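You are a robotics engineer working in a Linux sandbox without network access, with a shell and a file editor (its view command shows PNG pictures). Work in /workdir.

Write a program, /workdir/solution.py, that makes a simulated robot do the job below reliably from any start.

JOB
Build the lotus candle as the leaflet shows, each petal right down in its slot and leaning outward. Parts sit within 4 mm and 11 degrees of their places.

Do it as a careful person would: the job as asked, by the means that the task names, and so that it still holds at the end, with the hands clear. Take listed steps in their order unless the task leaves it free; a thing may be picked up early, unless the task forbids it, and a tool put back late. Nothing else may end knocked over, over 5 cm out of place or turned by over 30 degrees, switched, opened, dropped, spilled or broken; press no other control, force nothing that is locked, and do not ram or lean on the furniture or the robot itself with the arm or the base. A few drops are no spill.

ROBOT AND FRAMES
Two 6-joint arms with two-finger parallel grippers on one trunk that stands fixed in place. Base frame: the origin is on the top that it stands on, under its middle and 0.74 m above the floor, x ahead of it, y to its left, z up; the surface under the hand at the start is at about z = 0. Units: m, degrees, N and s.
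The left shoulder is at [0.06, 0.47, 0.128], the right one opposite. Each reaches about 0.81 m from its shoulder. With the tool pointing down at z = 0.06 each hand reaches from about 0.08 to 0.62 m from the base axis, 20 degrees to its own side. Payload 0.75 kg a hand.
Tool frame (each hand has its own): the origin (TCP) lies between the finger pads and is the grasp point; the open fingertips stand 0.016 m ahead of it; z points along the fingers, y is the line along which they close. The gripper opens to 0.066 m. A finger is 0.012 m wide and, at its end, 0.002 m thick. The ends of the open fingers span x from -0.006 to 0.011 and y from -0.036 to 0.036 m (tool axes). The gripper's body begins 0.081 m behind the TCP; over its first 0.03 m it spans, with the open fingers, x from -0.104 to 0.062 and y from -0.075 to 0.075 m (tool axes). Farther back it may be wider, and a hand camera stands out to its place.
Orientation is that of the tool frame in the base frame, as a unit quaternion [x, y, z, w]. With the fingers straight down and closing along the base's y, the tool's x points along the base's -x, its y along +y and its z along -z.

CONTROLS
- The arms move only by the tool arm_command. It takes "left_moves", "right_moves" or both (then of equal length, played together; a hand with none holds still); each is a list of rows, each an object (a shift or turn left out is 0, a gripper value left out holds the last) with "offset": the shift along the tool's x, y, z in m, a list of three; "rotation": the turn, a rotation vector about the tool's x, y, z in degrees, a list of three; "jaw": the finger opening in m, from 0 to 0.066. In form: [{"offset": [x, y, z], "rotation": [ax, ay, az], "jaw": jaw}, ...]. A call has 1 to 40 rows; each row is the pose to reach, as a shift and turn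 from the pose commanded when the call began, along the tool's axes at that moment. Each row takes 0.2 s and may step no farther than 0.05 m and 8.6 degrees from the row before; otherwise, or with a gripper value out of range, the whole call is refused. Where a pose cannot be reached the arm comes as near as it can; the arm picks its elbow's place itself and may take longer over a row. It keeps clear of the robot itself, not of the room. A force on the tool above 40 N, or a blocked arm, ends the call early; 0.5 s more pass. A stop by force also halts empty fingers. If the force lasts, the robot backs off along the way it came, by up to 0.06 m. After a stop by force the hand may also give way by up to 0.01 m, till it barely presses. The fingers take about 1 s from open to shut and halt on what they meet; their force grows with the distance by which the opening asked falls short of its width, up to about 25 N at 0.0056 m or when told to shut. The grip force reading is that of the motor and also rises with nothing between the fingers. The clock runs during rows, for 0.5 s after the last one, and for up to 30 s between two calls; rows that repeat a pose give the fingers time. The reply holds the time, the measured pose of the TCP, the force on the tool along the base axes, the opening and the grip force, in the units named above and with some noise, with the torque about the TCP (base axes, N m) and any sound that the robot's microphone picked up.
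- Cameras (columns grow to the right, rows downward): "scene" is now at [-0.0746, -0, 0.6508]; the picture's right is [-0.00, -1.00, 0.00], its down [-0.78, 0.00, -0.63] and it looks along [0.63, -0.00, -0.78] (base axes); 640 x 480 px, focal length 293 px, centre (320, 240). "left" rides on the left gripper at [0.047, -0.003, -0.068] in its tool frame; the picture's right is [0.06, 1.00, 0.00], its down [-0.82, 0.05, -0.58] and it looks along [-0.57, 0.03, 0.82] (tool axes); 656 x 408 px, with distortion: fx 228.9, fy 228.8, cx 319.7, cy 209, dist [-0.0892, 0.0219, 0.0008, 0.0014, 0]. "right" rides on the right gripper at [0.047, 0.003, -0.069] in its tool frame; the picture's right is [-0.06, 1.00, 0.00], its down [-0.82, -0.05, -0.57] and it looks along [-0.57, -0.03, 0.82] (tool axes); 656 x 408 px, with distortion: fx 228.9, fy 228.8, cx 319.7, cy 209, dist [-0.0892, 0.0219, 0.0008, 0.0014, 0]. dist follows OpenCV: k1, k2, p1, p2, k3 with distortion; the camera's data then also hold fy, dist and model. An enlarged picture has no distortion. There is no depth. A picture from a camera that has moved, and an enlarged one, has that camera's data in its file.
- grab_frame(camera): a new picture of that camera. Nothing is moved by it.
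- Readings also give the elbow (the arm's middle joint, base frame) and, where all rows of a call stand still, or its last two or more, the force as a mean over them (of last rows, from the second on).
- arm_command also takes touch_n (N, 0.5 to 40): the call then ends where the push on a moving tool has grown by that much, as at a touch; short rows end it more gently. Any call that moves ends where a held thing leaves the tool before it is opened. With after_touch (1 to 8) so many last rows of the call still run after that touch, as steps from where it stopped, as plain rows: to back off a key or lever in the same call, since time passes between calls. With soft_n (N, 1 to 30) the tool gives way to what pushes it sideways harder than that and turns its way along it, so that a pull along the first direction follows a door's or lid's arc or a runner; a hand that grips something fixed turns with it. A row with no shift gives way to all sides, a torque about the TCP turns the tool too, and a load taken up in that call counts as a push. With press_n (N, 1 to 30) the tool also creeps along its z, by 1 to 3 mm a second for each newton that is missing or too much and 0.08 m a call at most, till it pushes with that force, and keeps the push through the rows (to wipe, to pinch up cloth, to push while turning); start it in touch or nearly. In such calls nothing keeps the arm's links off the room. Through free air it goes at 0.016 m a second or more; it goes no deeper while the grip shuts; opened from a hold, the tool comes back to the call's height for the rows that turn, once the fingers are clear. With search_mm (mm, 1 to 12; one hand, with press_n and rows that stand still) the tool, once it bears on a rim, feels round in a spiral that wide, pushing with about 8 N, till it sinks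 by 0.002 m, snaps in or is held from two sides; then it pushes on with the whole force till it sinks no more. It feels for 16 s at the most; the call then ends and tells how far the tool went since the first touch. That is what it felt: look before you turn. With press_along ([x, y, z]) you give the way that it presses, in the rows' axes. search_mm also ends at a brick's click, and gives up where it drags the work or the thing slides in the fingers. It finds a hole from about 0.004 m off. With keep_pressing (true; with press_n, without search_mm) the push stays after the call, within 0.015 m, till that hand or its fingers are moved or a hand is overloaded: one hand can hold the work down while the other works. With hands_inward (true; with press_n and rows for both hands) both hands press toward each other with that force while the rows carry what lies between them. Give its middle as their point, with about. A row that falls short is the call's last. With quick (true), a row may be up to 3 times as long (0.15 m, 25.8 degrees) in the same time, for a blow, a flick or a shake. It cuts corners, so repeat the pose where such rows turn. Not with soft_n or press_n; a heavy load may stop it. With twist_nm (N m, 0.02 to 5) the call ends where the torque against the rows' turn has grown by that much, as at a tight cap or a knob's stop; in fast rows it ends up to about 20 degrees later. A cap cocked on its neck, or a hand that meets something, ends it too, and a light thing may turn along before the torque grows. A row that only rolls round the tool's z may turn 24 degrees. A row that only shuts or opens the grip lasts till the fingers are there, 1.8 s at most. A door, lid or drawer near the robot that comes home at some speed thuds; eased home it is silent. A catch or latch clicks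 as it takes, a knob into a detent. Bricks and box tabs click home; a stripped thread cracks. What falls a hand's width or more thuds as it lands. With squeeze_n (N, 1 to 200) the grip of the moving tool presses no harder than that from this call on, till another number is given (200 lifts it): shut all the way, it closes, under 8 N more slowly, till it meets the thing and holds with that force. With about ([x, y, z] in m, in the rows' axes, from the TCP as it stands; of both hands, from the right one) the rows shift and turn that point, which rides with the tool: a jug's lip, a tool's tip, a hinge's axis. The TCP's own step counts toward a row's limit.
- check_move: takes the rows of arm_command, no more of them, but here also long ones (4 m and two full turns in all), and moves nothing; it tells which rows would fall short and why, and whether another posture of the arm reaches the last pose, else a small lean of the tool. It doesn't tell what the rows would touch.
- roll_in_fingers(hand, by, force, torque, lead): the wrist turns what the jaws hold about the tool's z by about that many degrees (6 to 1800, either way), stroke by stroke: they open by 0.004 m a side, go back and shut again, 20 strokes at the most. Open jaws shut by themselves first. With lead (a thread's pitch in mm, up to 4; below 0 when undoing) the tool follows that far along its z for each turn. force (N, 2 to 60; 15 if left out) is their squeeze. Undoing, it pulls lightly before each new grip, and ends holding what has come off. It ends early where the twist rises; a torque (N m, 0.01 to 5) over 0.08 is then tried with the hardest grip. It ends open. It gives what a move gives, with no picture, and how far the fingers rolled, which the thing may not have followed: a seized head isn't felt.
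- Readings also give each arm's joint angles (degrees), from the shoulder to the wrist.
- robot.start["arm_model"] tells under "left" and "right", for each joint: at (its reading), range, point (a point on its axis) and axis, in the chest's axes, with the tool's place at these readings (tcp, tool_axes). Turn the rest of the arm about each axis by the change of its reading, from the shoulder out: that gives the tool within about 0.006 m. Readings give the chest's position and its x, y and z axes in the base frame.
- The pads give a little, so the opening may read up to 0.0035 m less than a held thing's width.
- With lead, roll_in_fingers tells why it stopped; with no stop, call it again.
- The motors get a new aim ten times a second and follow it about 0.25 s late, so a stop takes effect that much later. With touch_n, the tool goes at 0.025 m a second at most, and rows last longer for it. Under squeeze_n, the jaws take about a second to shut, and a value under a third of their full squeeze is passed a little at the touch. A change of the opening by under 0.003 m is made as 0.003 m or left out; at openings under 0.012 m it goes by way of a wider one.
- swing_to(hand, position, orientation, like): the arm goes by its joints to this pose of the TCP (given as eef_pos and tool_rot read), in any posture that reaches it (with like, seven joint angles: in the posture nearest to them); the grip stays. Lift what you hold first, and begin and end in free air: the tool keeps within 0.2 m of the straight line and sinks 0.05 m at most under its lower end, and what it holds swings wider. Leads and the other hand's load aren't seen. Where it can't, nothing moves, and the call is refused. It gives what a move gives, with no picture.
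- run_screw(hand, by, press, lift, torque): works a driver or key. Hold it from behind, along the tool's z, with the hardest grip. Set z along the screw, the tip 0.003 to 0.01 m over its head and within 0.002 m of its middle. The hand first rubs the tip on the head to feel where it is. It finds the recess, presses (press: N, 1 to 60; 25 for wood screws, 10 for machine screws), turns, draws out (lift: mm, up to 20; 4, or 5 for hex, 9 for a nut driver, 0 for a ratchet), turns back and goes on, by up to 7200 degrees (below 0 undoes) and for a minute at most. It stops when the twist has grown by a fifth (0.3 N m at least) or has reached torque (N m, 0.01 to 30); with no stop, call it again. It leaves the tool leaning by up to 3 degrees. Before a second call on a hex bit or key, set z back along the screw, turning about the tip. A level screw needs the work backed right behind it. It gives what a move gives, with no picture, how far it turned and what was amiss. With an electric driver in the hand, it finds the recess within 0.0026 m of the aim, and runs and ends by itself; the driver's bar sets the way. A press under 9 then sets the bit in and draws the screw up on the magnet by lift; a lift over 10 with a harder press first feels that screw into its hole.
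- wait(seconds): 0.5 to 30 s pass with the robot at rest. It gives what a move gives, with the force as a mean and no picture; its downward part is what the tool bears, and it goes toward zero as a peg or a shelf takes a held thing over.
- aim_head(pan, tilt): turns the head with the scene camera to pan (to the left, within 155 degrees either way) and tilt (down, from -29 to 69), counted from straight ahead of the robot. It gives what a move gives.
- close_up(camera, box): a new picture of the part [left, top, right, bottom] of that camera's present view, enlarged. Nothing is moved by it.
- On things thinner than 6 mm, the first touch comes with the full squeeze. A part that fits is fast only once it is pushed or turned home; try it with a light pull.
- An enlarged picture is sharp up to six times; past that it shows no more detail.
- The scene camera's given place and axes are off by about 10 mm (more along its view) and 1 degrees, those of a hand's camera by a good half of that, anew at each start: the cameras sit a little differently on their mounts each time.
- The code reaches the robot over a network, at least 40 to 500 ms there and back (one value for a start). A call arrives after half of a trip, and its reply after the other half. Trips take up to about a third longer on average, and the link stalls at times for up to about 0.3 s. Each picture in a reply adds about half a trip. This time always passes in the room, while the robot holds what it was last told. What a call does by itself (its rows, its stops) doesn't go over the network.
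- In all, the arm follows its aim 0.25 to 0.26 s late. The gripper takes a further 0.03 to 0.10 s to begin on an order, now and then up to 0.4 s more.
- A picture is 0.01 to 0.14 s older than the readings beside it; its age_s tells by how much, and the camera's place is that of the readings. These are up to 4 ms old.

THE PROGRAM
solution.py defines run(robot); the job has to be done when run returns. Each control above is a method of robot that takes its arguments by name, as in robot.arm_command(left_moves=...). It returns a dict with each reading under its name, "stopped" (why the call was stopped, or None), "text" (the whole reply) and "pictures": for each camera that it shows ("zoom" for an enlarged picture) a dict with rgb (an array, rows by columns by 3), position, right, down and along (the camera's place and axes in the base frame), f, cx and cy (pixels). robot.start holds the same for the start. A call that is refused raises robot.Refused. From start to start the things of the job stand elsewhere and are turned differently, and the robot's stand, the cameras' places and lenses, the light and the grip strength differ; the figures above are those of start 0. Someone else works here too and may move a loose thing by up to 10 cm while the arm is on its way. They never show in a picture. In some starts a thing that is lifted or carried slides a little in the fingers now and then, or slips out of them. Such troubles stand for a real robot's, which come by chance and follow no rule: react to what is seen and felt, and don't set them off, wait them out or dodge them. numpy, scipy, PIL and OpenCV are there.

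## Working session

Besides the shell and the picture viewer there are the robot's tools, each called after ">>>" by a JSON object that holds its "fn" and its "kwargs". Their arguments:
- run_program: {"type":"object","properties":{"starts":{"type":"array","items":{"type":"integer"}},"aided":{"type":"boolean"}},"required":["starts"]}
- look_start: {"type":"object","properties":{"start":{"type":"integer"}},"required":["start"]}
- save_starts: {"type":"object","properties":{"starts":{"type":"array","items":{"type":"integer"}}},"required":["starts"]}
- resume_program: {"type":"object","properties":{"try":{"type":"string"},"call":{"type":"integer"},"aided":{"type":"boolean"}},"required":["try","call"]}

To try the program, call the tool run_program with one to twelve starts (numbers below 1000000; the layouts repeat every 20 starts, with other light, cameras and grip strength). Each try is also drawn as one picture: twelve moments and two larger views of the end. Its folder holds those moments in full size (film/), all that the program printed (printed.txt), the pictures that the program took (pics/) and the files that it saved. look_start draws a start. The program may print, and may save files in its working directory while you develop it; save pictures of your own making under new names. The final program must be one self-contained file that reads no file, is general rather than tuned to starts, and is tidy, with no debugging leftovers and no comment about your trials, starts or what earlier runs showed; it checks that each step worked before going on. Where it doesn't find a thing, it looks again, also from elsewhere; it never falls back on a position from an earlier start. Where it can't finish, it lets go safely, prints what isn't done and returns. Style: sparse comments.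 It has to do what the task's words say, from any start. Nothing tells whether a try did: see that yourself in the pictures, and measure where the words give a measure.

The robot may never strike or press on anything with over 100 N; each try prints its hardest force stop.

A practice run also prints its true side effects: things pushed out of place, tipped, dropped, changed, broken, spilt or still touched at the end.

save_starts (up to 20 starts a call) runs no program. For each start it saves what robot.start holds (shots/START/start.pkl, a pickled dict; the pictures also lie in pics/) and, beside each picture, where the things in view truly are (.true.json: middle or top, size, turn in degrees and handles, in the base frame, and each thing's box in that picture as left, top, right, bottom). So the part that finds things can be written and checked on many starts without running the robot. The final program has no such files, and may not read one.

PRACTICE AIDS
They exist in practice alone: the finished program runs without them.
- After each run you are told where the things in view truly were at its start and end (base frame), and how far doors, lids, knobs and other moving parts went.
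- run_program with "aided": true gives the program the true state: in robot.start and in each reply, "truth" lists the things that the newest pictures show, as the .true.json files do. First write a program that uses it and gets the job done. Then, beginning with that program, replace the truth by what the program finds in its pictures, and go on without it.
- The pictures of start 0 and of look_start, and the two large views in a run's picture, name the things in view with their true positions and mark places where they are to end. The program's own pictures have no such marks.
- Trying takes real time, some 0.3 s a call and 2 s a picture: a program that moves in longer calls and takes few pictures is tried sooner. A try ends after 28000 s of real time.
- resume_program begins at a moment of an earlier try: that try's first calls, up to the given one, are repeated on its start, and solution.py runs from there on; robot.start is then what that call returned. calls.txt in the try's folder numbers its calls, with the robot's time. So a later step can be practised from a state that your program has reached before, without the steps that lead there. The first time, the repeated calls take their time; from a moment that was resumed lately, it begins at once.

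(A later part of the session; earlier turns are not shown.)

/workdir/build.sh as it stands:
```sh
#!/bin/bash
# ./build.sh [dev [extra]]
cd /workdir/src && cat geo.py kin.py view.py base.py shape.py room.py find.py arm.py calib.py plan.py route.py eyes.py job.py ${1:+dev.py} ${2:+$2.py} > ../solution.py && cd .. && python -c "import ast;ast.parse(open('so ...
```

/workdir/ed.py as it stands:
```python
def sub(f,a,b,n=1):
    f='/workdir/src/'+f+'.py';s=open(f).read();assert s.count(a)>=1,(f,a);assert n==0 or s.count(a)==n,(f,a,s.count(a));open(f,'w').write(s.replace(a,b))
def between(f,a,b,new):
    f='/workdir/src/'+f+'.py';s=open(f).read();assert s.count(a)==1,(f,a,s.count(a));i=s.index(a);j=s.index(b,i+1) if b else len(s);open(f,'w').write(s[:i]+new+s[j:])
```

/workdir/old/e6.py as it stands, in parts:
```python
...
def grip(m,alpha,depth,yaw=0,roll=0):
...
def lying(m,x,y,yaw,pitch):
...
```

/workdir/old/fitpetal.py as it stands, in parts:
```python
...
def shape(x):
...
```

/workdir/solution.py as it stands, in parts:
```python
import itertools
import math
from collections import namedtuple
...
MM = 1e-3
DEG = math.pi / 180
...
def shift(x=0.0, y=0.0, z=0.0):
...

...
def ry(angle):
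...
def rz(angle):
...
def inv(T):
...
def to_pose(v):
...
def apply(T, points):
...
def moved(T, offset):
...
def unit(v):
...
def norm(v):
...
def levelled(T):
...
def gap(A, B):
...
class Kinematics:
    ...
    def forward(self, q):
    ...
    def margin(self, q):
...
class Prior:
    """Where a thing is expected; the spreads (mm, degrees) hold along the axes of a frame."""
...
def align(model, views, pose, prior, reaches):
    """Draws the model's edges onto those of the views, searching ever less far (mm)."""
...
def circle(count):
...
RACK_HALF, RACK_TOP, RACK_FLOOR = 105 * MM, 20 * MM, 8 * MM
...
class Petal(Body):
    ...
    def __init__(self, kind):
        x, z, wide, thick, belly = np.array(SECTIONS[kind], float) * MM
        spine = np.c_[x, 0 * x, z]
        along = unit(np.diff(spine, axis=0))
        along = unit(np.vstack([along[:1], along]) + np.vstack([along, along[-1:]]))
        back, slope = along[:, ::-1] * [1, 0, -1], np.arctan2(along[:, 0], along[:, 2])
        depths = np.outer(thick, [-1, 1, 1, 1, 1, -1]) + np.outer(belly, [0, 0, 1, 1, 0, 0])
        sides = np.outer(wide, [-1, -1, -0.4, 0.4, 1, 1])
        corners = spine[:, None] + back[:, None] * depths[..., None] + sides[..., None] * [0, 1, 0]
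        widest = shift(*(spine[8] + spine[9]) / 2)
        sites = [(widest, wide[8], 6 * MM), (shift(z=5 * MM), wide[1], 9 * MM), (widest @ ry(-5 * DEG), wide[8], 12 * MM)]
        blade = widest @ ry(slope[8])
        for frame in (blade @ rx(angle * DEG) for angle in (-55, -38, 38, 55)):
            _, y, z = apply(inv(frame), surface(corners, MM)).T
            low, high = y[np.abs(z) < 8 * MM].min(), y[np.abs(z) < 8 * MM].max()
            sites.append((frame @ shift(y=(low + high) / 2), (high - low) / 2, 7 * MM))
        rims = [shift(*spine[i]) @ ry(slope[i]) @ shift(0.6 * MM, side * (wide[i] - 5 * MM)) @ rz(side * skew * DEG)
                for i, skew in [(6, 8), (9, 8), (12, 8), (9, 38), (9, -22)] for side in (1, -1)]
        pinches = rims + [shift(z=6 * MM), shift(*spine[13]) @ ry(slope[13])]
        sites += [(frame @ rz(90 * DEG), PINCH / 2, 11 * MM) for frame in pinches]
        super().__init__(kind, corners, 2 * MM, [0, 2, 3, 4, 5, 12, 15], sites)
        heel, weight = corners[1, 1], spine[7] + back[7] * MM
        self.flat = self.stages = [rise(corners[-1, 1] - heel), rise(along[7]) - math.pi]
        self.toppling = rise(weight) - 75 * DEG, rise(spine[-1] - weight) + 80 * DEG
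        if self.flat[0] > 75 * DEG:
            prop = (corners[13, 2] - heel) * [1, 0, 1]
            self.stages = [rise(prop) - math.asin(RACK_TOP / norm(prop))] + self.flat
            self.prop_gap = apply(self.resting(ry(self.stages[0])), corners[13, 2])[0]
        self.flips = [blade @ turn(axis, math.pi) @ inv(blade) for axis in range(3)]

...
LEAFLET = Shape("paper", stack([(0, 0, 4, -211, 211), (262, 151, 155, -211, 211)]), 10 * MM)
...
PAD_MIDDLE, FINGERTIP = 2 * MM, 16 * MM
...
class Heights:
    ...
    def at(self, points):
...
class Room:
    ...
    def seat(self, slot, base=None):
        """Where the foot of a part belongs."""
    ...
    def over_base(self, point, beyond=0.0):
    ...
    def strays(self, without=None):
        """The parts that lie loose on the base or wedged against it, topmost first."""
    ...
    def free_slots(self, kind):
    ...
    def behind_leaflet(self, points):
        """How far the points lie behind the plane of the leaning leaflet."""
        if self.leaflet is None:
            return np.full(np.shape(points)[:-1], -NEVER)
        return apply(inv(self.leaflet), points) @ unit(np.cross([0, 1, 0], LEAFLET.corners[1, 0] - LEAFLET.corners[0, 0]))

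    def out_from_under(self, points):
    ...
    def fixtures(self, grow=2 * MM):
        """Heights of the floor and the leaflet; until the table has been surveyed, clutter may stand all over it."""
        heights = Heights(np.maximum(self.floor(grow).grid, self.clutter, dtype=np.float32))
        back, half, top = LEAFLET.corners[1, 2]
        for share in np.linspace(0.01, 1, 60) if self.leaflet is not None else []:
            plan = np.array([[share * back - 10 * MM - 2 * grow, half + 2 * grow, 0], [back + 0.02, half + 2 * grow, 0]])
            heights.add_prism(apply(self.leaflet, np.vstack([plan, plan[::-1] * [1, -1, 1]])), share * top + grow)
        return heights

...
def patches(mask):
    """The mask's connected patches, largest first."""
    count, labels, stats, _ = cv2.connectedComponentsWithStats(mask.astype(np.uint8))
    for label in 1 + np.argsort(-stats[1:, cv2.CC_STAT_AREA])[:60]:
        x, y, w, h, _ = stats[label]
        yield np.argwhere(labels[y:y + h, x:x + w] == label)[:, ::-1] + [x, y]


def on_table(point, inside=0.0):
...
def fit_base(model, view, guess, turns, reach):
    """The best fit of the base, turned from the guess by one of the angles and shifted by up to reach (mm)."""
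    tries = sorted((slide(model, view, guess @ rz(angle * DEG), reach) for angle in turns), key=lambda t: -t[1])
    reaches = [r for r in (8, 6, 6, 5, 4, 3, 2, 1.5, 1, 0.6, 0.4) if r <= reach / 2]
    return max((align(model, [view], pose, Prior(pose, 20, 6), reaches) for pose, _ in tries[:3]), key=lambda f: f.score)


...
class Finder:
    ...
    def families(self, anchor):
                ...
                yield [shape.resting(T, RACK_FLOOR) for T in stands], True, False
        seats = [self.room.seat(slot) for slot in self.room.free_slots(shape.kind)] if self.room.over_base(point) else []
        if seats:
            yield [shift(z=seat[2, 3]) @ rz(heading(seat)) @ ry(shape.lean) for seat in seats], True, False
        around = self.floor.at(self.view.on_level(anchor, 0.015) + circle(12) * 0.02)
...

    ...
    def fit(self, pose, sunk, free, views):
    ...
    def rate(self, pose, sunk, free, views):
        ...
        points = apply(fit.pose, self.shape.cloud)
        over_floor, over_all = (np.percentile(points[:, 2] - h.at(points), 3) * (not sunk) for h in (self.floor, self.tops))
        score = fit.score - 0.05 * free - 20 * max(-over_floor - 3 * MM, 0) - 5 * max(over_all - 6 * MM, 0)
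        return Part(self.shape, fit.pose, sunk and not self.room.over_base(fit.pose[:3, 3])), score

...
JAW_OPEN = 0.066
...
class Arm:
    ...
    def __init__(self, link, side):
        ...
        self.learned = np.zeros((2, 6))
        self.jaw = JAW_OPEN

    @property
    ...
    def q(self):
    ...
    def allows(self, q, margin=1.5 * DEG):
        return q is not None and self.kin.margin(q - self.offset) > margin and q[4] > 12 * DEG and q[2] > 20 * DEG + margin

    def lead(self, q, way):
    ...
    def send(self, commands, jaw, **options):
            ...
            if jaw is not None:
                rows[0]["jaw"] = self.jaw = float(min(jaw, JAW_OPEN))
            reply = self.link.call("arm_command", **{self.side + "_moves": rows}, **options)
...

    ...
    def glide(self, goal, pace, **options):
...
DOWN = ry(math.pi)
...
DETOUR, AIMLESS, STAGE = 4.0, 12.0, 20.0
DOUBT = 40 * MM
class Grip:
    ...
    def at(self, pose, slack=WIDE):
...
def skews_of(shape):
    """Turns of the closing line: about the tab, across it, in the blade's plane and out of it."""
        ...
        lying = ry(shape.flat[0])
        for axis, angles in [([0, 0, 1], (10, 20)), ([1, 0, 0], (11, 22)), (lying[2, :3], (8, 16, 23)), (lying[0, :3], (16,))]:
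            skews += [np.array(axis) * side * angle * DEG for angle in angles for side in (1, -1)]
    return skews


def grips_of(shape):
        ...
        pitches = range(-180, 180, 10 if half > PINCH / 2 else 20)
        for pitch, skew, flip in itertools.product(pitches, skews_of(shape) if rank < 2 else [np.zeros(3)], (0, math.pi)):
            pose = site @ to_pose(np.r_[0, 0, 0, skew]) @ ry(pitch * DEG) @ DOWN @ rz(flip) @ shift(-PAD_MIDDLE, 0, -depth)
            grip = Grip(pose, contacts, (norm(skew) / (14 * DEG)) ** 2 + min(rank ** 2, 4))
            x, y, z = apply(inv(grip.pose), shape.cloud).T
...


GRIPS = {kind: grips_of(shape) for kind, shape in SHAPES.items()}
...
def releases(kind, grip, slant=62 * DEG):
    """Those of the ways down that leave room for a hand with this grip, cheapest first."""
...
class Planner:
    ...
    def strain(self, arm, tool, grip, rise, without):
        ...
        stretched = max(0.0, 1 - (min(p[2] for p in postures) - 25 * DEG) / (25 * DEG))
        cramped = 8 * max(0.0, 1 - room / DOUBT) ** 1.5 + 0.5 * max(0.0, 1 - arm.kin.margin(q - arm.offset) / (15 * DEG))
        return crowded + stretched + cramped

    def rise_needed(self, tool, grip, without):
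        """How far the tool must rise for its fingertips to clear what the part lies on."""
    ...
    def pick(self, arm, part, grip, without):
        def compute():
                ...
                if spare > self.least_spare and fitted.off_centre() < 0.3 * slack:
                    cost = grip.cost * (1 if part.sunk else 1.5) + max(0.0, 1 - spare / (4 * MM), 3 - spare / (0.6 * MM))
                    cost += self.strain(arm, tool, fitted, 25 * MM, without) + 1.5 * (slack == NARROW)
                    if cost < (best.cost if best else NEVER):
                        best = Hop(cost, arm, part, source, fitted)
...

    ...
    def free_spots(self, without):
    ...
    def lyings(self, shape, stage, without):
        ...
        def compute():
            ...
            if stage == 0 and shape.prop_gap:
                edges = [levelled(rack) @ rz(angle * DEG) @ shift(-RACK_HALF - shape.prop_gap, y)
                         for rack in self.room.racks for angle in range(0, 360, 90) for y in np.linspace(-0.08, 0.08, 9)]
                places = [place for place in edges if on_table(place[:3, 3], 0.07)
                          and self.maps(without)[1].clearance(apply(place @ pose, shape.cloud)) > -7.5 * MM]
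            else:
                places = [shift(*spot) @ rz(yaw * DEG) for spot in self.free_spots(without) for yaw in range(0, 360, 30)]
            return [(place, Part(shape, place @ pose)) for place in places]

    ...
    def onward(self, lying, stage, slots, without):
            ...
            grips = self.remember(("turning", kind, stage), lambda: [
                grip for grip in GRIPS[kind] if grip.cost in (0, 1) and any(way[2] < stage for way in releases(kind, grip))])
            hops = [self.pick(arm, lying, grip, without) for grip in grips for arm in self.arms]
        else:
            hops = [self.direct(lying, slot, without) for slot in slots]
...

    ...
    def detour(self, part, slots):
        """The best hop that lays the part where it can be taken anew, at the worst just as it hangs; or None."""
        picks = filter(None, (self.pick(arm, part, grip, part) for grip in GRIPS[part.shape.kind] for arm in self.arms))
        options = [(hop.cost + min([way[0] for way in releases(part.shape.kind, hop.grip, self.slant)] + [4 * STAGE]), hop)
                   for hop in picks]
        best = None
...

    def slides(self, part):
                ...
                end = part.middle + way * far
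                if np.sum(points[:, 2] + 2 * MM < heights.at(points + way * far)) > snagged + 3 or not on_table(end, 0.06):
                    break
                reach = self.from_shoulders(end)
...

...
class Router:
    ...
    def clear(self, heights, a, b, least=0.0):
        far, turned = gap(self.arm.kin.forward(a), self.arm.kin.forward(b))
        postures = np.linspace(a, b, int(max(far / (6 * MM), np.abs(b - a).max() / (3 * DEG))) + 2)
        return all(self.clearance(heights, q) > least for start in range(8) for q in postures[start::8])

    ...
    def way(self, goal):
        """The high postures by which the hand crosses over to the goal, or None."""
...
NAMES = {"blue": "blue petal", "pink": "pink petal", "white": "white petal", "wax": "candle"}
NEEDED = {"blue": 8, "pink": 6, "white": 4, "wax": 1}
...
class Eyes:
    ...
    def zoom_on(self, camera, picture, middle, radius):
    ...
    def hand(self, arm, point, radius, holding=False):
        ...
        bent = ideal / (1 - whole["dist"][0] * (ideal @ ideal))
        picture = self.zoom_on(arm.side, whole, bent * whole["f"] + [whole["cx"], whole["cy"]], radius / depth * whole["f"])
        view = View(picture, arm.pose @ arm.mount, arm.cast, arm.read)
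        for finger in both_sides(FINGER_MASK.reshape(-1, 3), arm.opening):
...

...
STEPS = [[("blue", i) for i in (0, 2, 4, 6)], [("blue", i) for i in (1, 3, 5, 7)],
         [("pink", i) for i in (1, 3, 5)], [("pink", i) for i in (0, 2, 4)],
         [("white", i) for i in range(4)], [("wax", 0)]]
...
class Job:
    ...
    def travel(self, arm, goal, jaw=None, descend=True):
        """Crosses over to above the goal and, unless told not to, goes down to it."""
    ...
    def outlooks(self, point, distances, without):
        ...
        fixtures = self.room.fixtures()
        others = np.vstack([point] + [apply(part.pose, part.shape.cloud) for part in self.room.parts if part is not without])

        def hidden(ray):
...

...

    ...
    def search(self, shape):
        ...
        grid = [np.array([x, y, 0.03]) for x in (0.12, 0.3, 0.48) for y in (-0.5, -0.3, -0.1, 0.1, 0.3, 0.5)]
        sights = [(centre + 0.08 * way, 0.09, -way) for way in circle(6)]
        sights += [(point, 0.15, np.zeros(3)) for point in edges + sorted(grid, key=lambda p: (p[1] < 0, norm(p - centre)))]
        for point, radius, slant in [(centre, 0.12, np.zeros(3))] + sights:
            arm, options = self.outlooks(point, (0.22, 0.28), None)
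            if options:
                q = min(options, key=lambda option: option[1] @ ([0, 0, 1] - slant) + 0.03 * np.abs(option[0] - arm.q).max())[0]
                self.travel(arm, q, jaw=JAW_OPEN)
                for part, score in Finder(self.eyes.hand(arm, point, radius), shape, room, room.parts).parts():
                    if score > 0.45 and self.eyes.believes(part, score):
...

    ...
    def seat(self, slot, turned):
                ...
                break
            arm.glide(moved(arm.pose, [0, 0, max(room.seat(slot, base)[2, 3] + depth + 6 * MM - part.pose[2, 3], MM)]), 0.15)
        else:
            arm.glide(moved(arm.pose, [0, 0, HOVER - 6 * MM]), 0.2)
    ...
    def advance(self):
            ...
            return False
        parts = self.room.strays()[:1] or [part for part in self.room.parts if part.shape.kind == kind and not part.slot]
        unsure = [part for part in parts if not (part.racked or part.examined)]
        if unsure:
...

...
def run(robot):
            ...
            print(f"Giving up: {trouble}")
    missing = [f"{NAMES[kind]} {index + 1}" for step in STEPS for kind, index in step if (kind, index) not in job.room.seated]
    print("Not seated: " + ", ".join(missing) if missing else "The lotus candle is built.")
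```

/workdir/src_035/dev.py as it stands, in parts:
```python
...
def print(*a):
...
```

```bash
cd /workdir && python - <<'E'
from ed import *
sub('geo','import itertools\n','"""Builds the lotus candle: finds the parts by their outlines and seats them in the leaflet\'s order."""\n\nimport itertools\n')
sub('arm','        self.jaw = JAW_OPEN\n','')
sub('arm','rows[0]["jaw"] = self.jaw = float','rows[0]["jaw"] = float')
sub('shape','''        sites = [(widest, wide[8], 6 * MM), (shift(z=5 * MM), wide[1], 9 * MM), (widest @ ry(-5 * DEG), wide[8], 12 * MM)]
''','''        sites = [(widest, wide[8], 6 * MM), (shift(z=5 * MM), wide[1], 9 * MM),
                 (widest @ ry(-5 * DEG), wide[8], 12 * MM)]
''')
sub('room','''        return apply(inv(self.leaflet), points) @ unit(np.cross([0, 1, 0], LEAFLET.corners[1, 0] - LEAFLET.corners[0, 0]))
''','''        normal = unit(np.cross([0, 1, 0], LEAFLET.corners[1, 0] - LEAFLET.corners[0, 0]))
        return apply(inv(self.leaflet), points) @ normal
''')
sub('room','''            plan = np.array([[share * back - 10 * MM - 2 * grow, half + 2 * grow, 0], [back + 0.02, half + 2 * grow, 0]])
''','''            plan = np.array([[x, half + 2 * grow, 0] for x in (share * back - 10 * MM - 2 * grow, back + 0.02)])
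''')
sub('find','''    return max((align(model, [view], pose, Prior(pose, 20, 6), reaches) for pose, _ in tries[:3]), key=lambda f: f.score)
''','''    fits = [align(model, [view], pose, Prior(pose, 20, 6), reaches) for pose, _ in tries[:3]]
    return max(fits, key=lambda fit: fit.score)
''')
sub('find','''        seats = [self.room.seat(slot) for slot in self.room.free_slots(shape.kind)] if self.room.over_base(point) else []
        if seats:
''','''        seats = [self.room.seat(slot) for slot in self.room.free_slots(shape.kind)]
        if seats and self.room.over_base(point):
''')
sub('find','''        over_floor, over_all = (np.percentile(points[:, 2] - h.at(points), 3) * (not sunk) for h in (self.floor, self.tops))
''','''        over_floor, over_all = (np.percentile(points[:, 2] - heights.at(points), 3) * (not sunk)
                                for heights in (self.floor, self.tops))
''')
sub('find','count, labels, stats, _ = cv2','_, labels, stats, _ = cv2')
sub('route','''        far, turned = gap(self.arm.kin.forward(a), self.arm.kin.forward(b))
''','''        far, _ = gap(self.arm.kin.forward(a), self.arm.kin.forward(b))
''')
sub('arm','''        return q is not None and self.kin.margin(q - self.offset) > margin and q[4] > 12 * DEG and q[2] > 20 * DEG + margin
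''','''        within = q is not None and self.kin.margin(q - self.offset) > margin
        return within and q[4] > 12 * DEG and q[2] > 20 * DEG + margin
''')
sub('plan','''        for axis, angles in [([0, 0, 1], (10, 20)), ([1, 0, 0], (11, 22)), (lying[2, :3], (8, 16, 23)), (lying[0, :3], (16,))]:
''','''        for axis, angles in [([0, 0, 1], (10, 20)), ([1, 0, 0], (11, 22)),
                             (lying[2, :3], (8, 16, 23)), (lying[0, :3], (16,))]:
''')
sub('plan','''        for pitch, skew, flip in itertools.product(pitches, skews_of(shape) if rank < 2 else [np.zeros(3)], (0, math.pi)):
            pose = site @ to_pose(np.r_[0, 0, 0, skew]) @ ry(pitch * DEG) @ DOWN @ rz(flip) @ shift(-PAD_MIDDLE, 0, -depth)
''','''        skews = skews_of(shape) if rank < 2 else [np.zeros(3)]
        for pitch, skew, flip in itertools.product(pitches, skews, (0, math.pi)):
            turned = to_pose(np.r_[0, 0, 0, skew]) @ ry(pitch * DEG) @ DOWN @ rz(flip)
            pose = site @ turned @ shift(-PAD_MIDDLE, 0, -depth)
''')
sub('plan','''        cramped = 8 * max(0.0, 1 - room / DOUBT) ** 1.5 + 0.5 * max(0.0, 1 - arm.kin.margin(q - arm.offset) / (15 * DEG))
        return crowded + stretched + cramped
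''','''        cramped = 8 * max(0.0, 1 - room / DOUBT) ** 1.5
        wound_up = 0.5 * max(0.0, 1 - arm.kin.margin(q - arm.offset) / (15 * DEG))
        return crowded + stretched + cramped + wound_up
''')
sub('plan','''                    cost = grip.cost * (1 if part.sunk else 1.5) + max(0.0, 1 - spare / (4 * MM), 3 - spare / (0.6 * MM))
''','''                    cost = grip.cost * (1 if part.sunk else 1.5)
                    cost += max(0.0, 1 - spare / (4 * MM), 3 - spare / (0.6 * MM))
''')
sub('plan','''                edges = [levelled(rack) @ rz(angle * DEG) @ shift(-RACK_HALF - shape.prop_gap, y)
                         for rack in self.room.racks for angle in range(0, 360, 90) for y in np.linspace(-0.08, 0.08, 9)]
''','''                sides = [levelled(rack) @ rz(angle * DEG) for rack in self.room.racks for angle in range(0, 360, 90)]
                edges = [T @ shift(-RACK_HALF - shape.prop_gap, y) for T in sides for y in np.linspace(-0.08, 0.08, 9)]
''')
sub('plan','''                places = [shift(*spot) @ rz(yaw * DEG) for spot in self.free_spots(without) for yaw in range(0, 360, 30)]
''','''                spots = self.free_spots(without)
                places = [shift(*spot) @ rz(yaw * DEG) for spot in spots for yaw in range(0, 360, 30)]
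''')
sub('plan','''                grip for grip in GRIPS[kind] if grip.cost in (0, 1) and any(way[2] < stage for way in releases(kind, grip))])
''','''                grip for grip in GRIPS[kind]
                if grip.cost in (0, 1) and any(way[2] < stage for way in releases(kind, grip))])
''')
sub('plan','''        picks = filter(None, (self.pick(arm, part, grip, part) for grip in GRIPS[part.shape.kind] for arm in self.arms))
        options = [(hop.cost + min([way[0] for way in releases(part.shape.kind, hop.grip, self.slant)] + [4 * STAGE]), hop)
''','''        kind = part.shape.kind
        picks = filter(None, (self.pick(arm, part, grip, part) for grip in GRIPS[kind] for arm in self.arms))
        options = [(hop.cost + min([way[0] for way in releases(kind, hop.grip, self.slant)] + [4 * STAGE]), hop)
''')
sub('plan','''                if np.sum(points[:, 2] + 2 * MM < heights.at(points + way * far)) > snagged + 3 or not on_table(end, 0.06):
''','''                blocked = np.sum(points[:, 2] + 2 * MM < heights.at(points + way * far)) > snagged + 3
                if blocked or not on_table(end, 0.06):
''')
sub('eyes','''        picture = self.zoom_on(arm.side, whole, bent * whole["f"] + [whole["cx"], whole["cy"]], radius / depth * whole["f"])
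''','''        middle = bent * whole["f"] + [whole["cx"], whole["cy"]]
        picture = self.zoom_on(arm.side, whole, middle, radius / depth * whole["f"])
''')
sub('job','''        others = np.vstack([point] + [apply(part.pose, part.shape.cloud) for part in self.room.parts if part is not without])
''','''        clouds = [apply(part.pose, part.shape.cloud) for part in self.room.parts if part is not without]
        others = np.vstack([point] + clouds)
''')
sub('job','''        sights = [(centre + 0.08 * way, 0.09, -way) for way in circle(6)]
        sights += [(point, 0.15, np.zeros(3)) for point in edges + sorted(grid, key=lambda p: (p[1] < 0, norm(p - centre)))]
''','''        grid.sort(key=lambda point: (point[1] < 0, norm(point - centre)))
        sights = [(centre + 0.08 * way, 0.09, -way) for way in circle(6)]
        sights += [(point, 0.15, np.zeros(3)) for point in edges + grid]
''')
sub('job','''                q = min(options, key=lambda option: option[1] @ ([0, 0, 1] - slant) + 0.03 * np.abs(option[0] - arm.q).max())[0]
                self.travel(arm, q, jaw=JAW_OPEN)
''','''                costs = [ray @ ([0, 0, 1] - slant) + 0.03 * np.abs(q - arm.q).max() for q, ray, _ in options]
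                self.travel(arm, options[np.argmin(costs)][0], jaw=JAW_OPEN)
''')
sub('job','''            arm.glide(moved(arm.pose, [0, 0, max(room.seat(slot, base)[2, 3] + depth + 6 * MM - part.pose[2, 3], MM)]), 0.15)
''','''            sunk = room.seat(slot, base)[2, 3] + depth - part.pose[2, 3]
            arm.glide(moved(arm.pose, [0, 0, max(sunk + 6 * MM, MM)]), 0.15)
''')
sub('job','''        parts = self.room.strays()[:1] or [part for part in self.room.parts if part.shape.kind == kind and not part.slot]
''','''        due = [part for part in self.room.parts if part.shape.kind == kind and not part.slot]
        parts = self.room.strays()[:1] or due
''')
sub('job','''    missing = [f"{NAMES[kind]} {index + 1}" for step in STEPS for kind, index in step if (kind, index) not in job.room.seated]
''','''    missing = [f"{NAMES[kind]} {index + 1}" for kind in NEEDED for _, index in job.room.free_slots(kind)]
''')
E
./build.sh && awk 'length>120 {print FNR": "length}' solution.py; python -c "
import time;t=time.time()
import solution;print(time.time()-t,{k:len(v) for k,v in solution.GRIPS.items()})"
```

```text
2679 solution.py
2.7307684421539307 {'blue': 1700, 'pink': 1860, 'white': 1960, 'wax': 216}
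```

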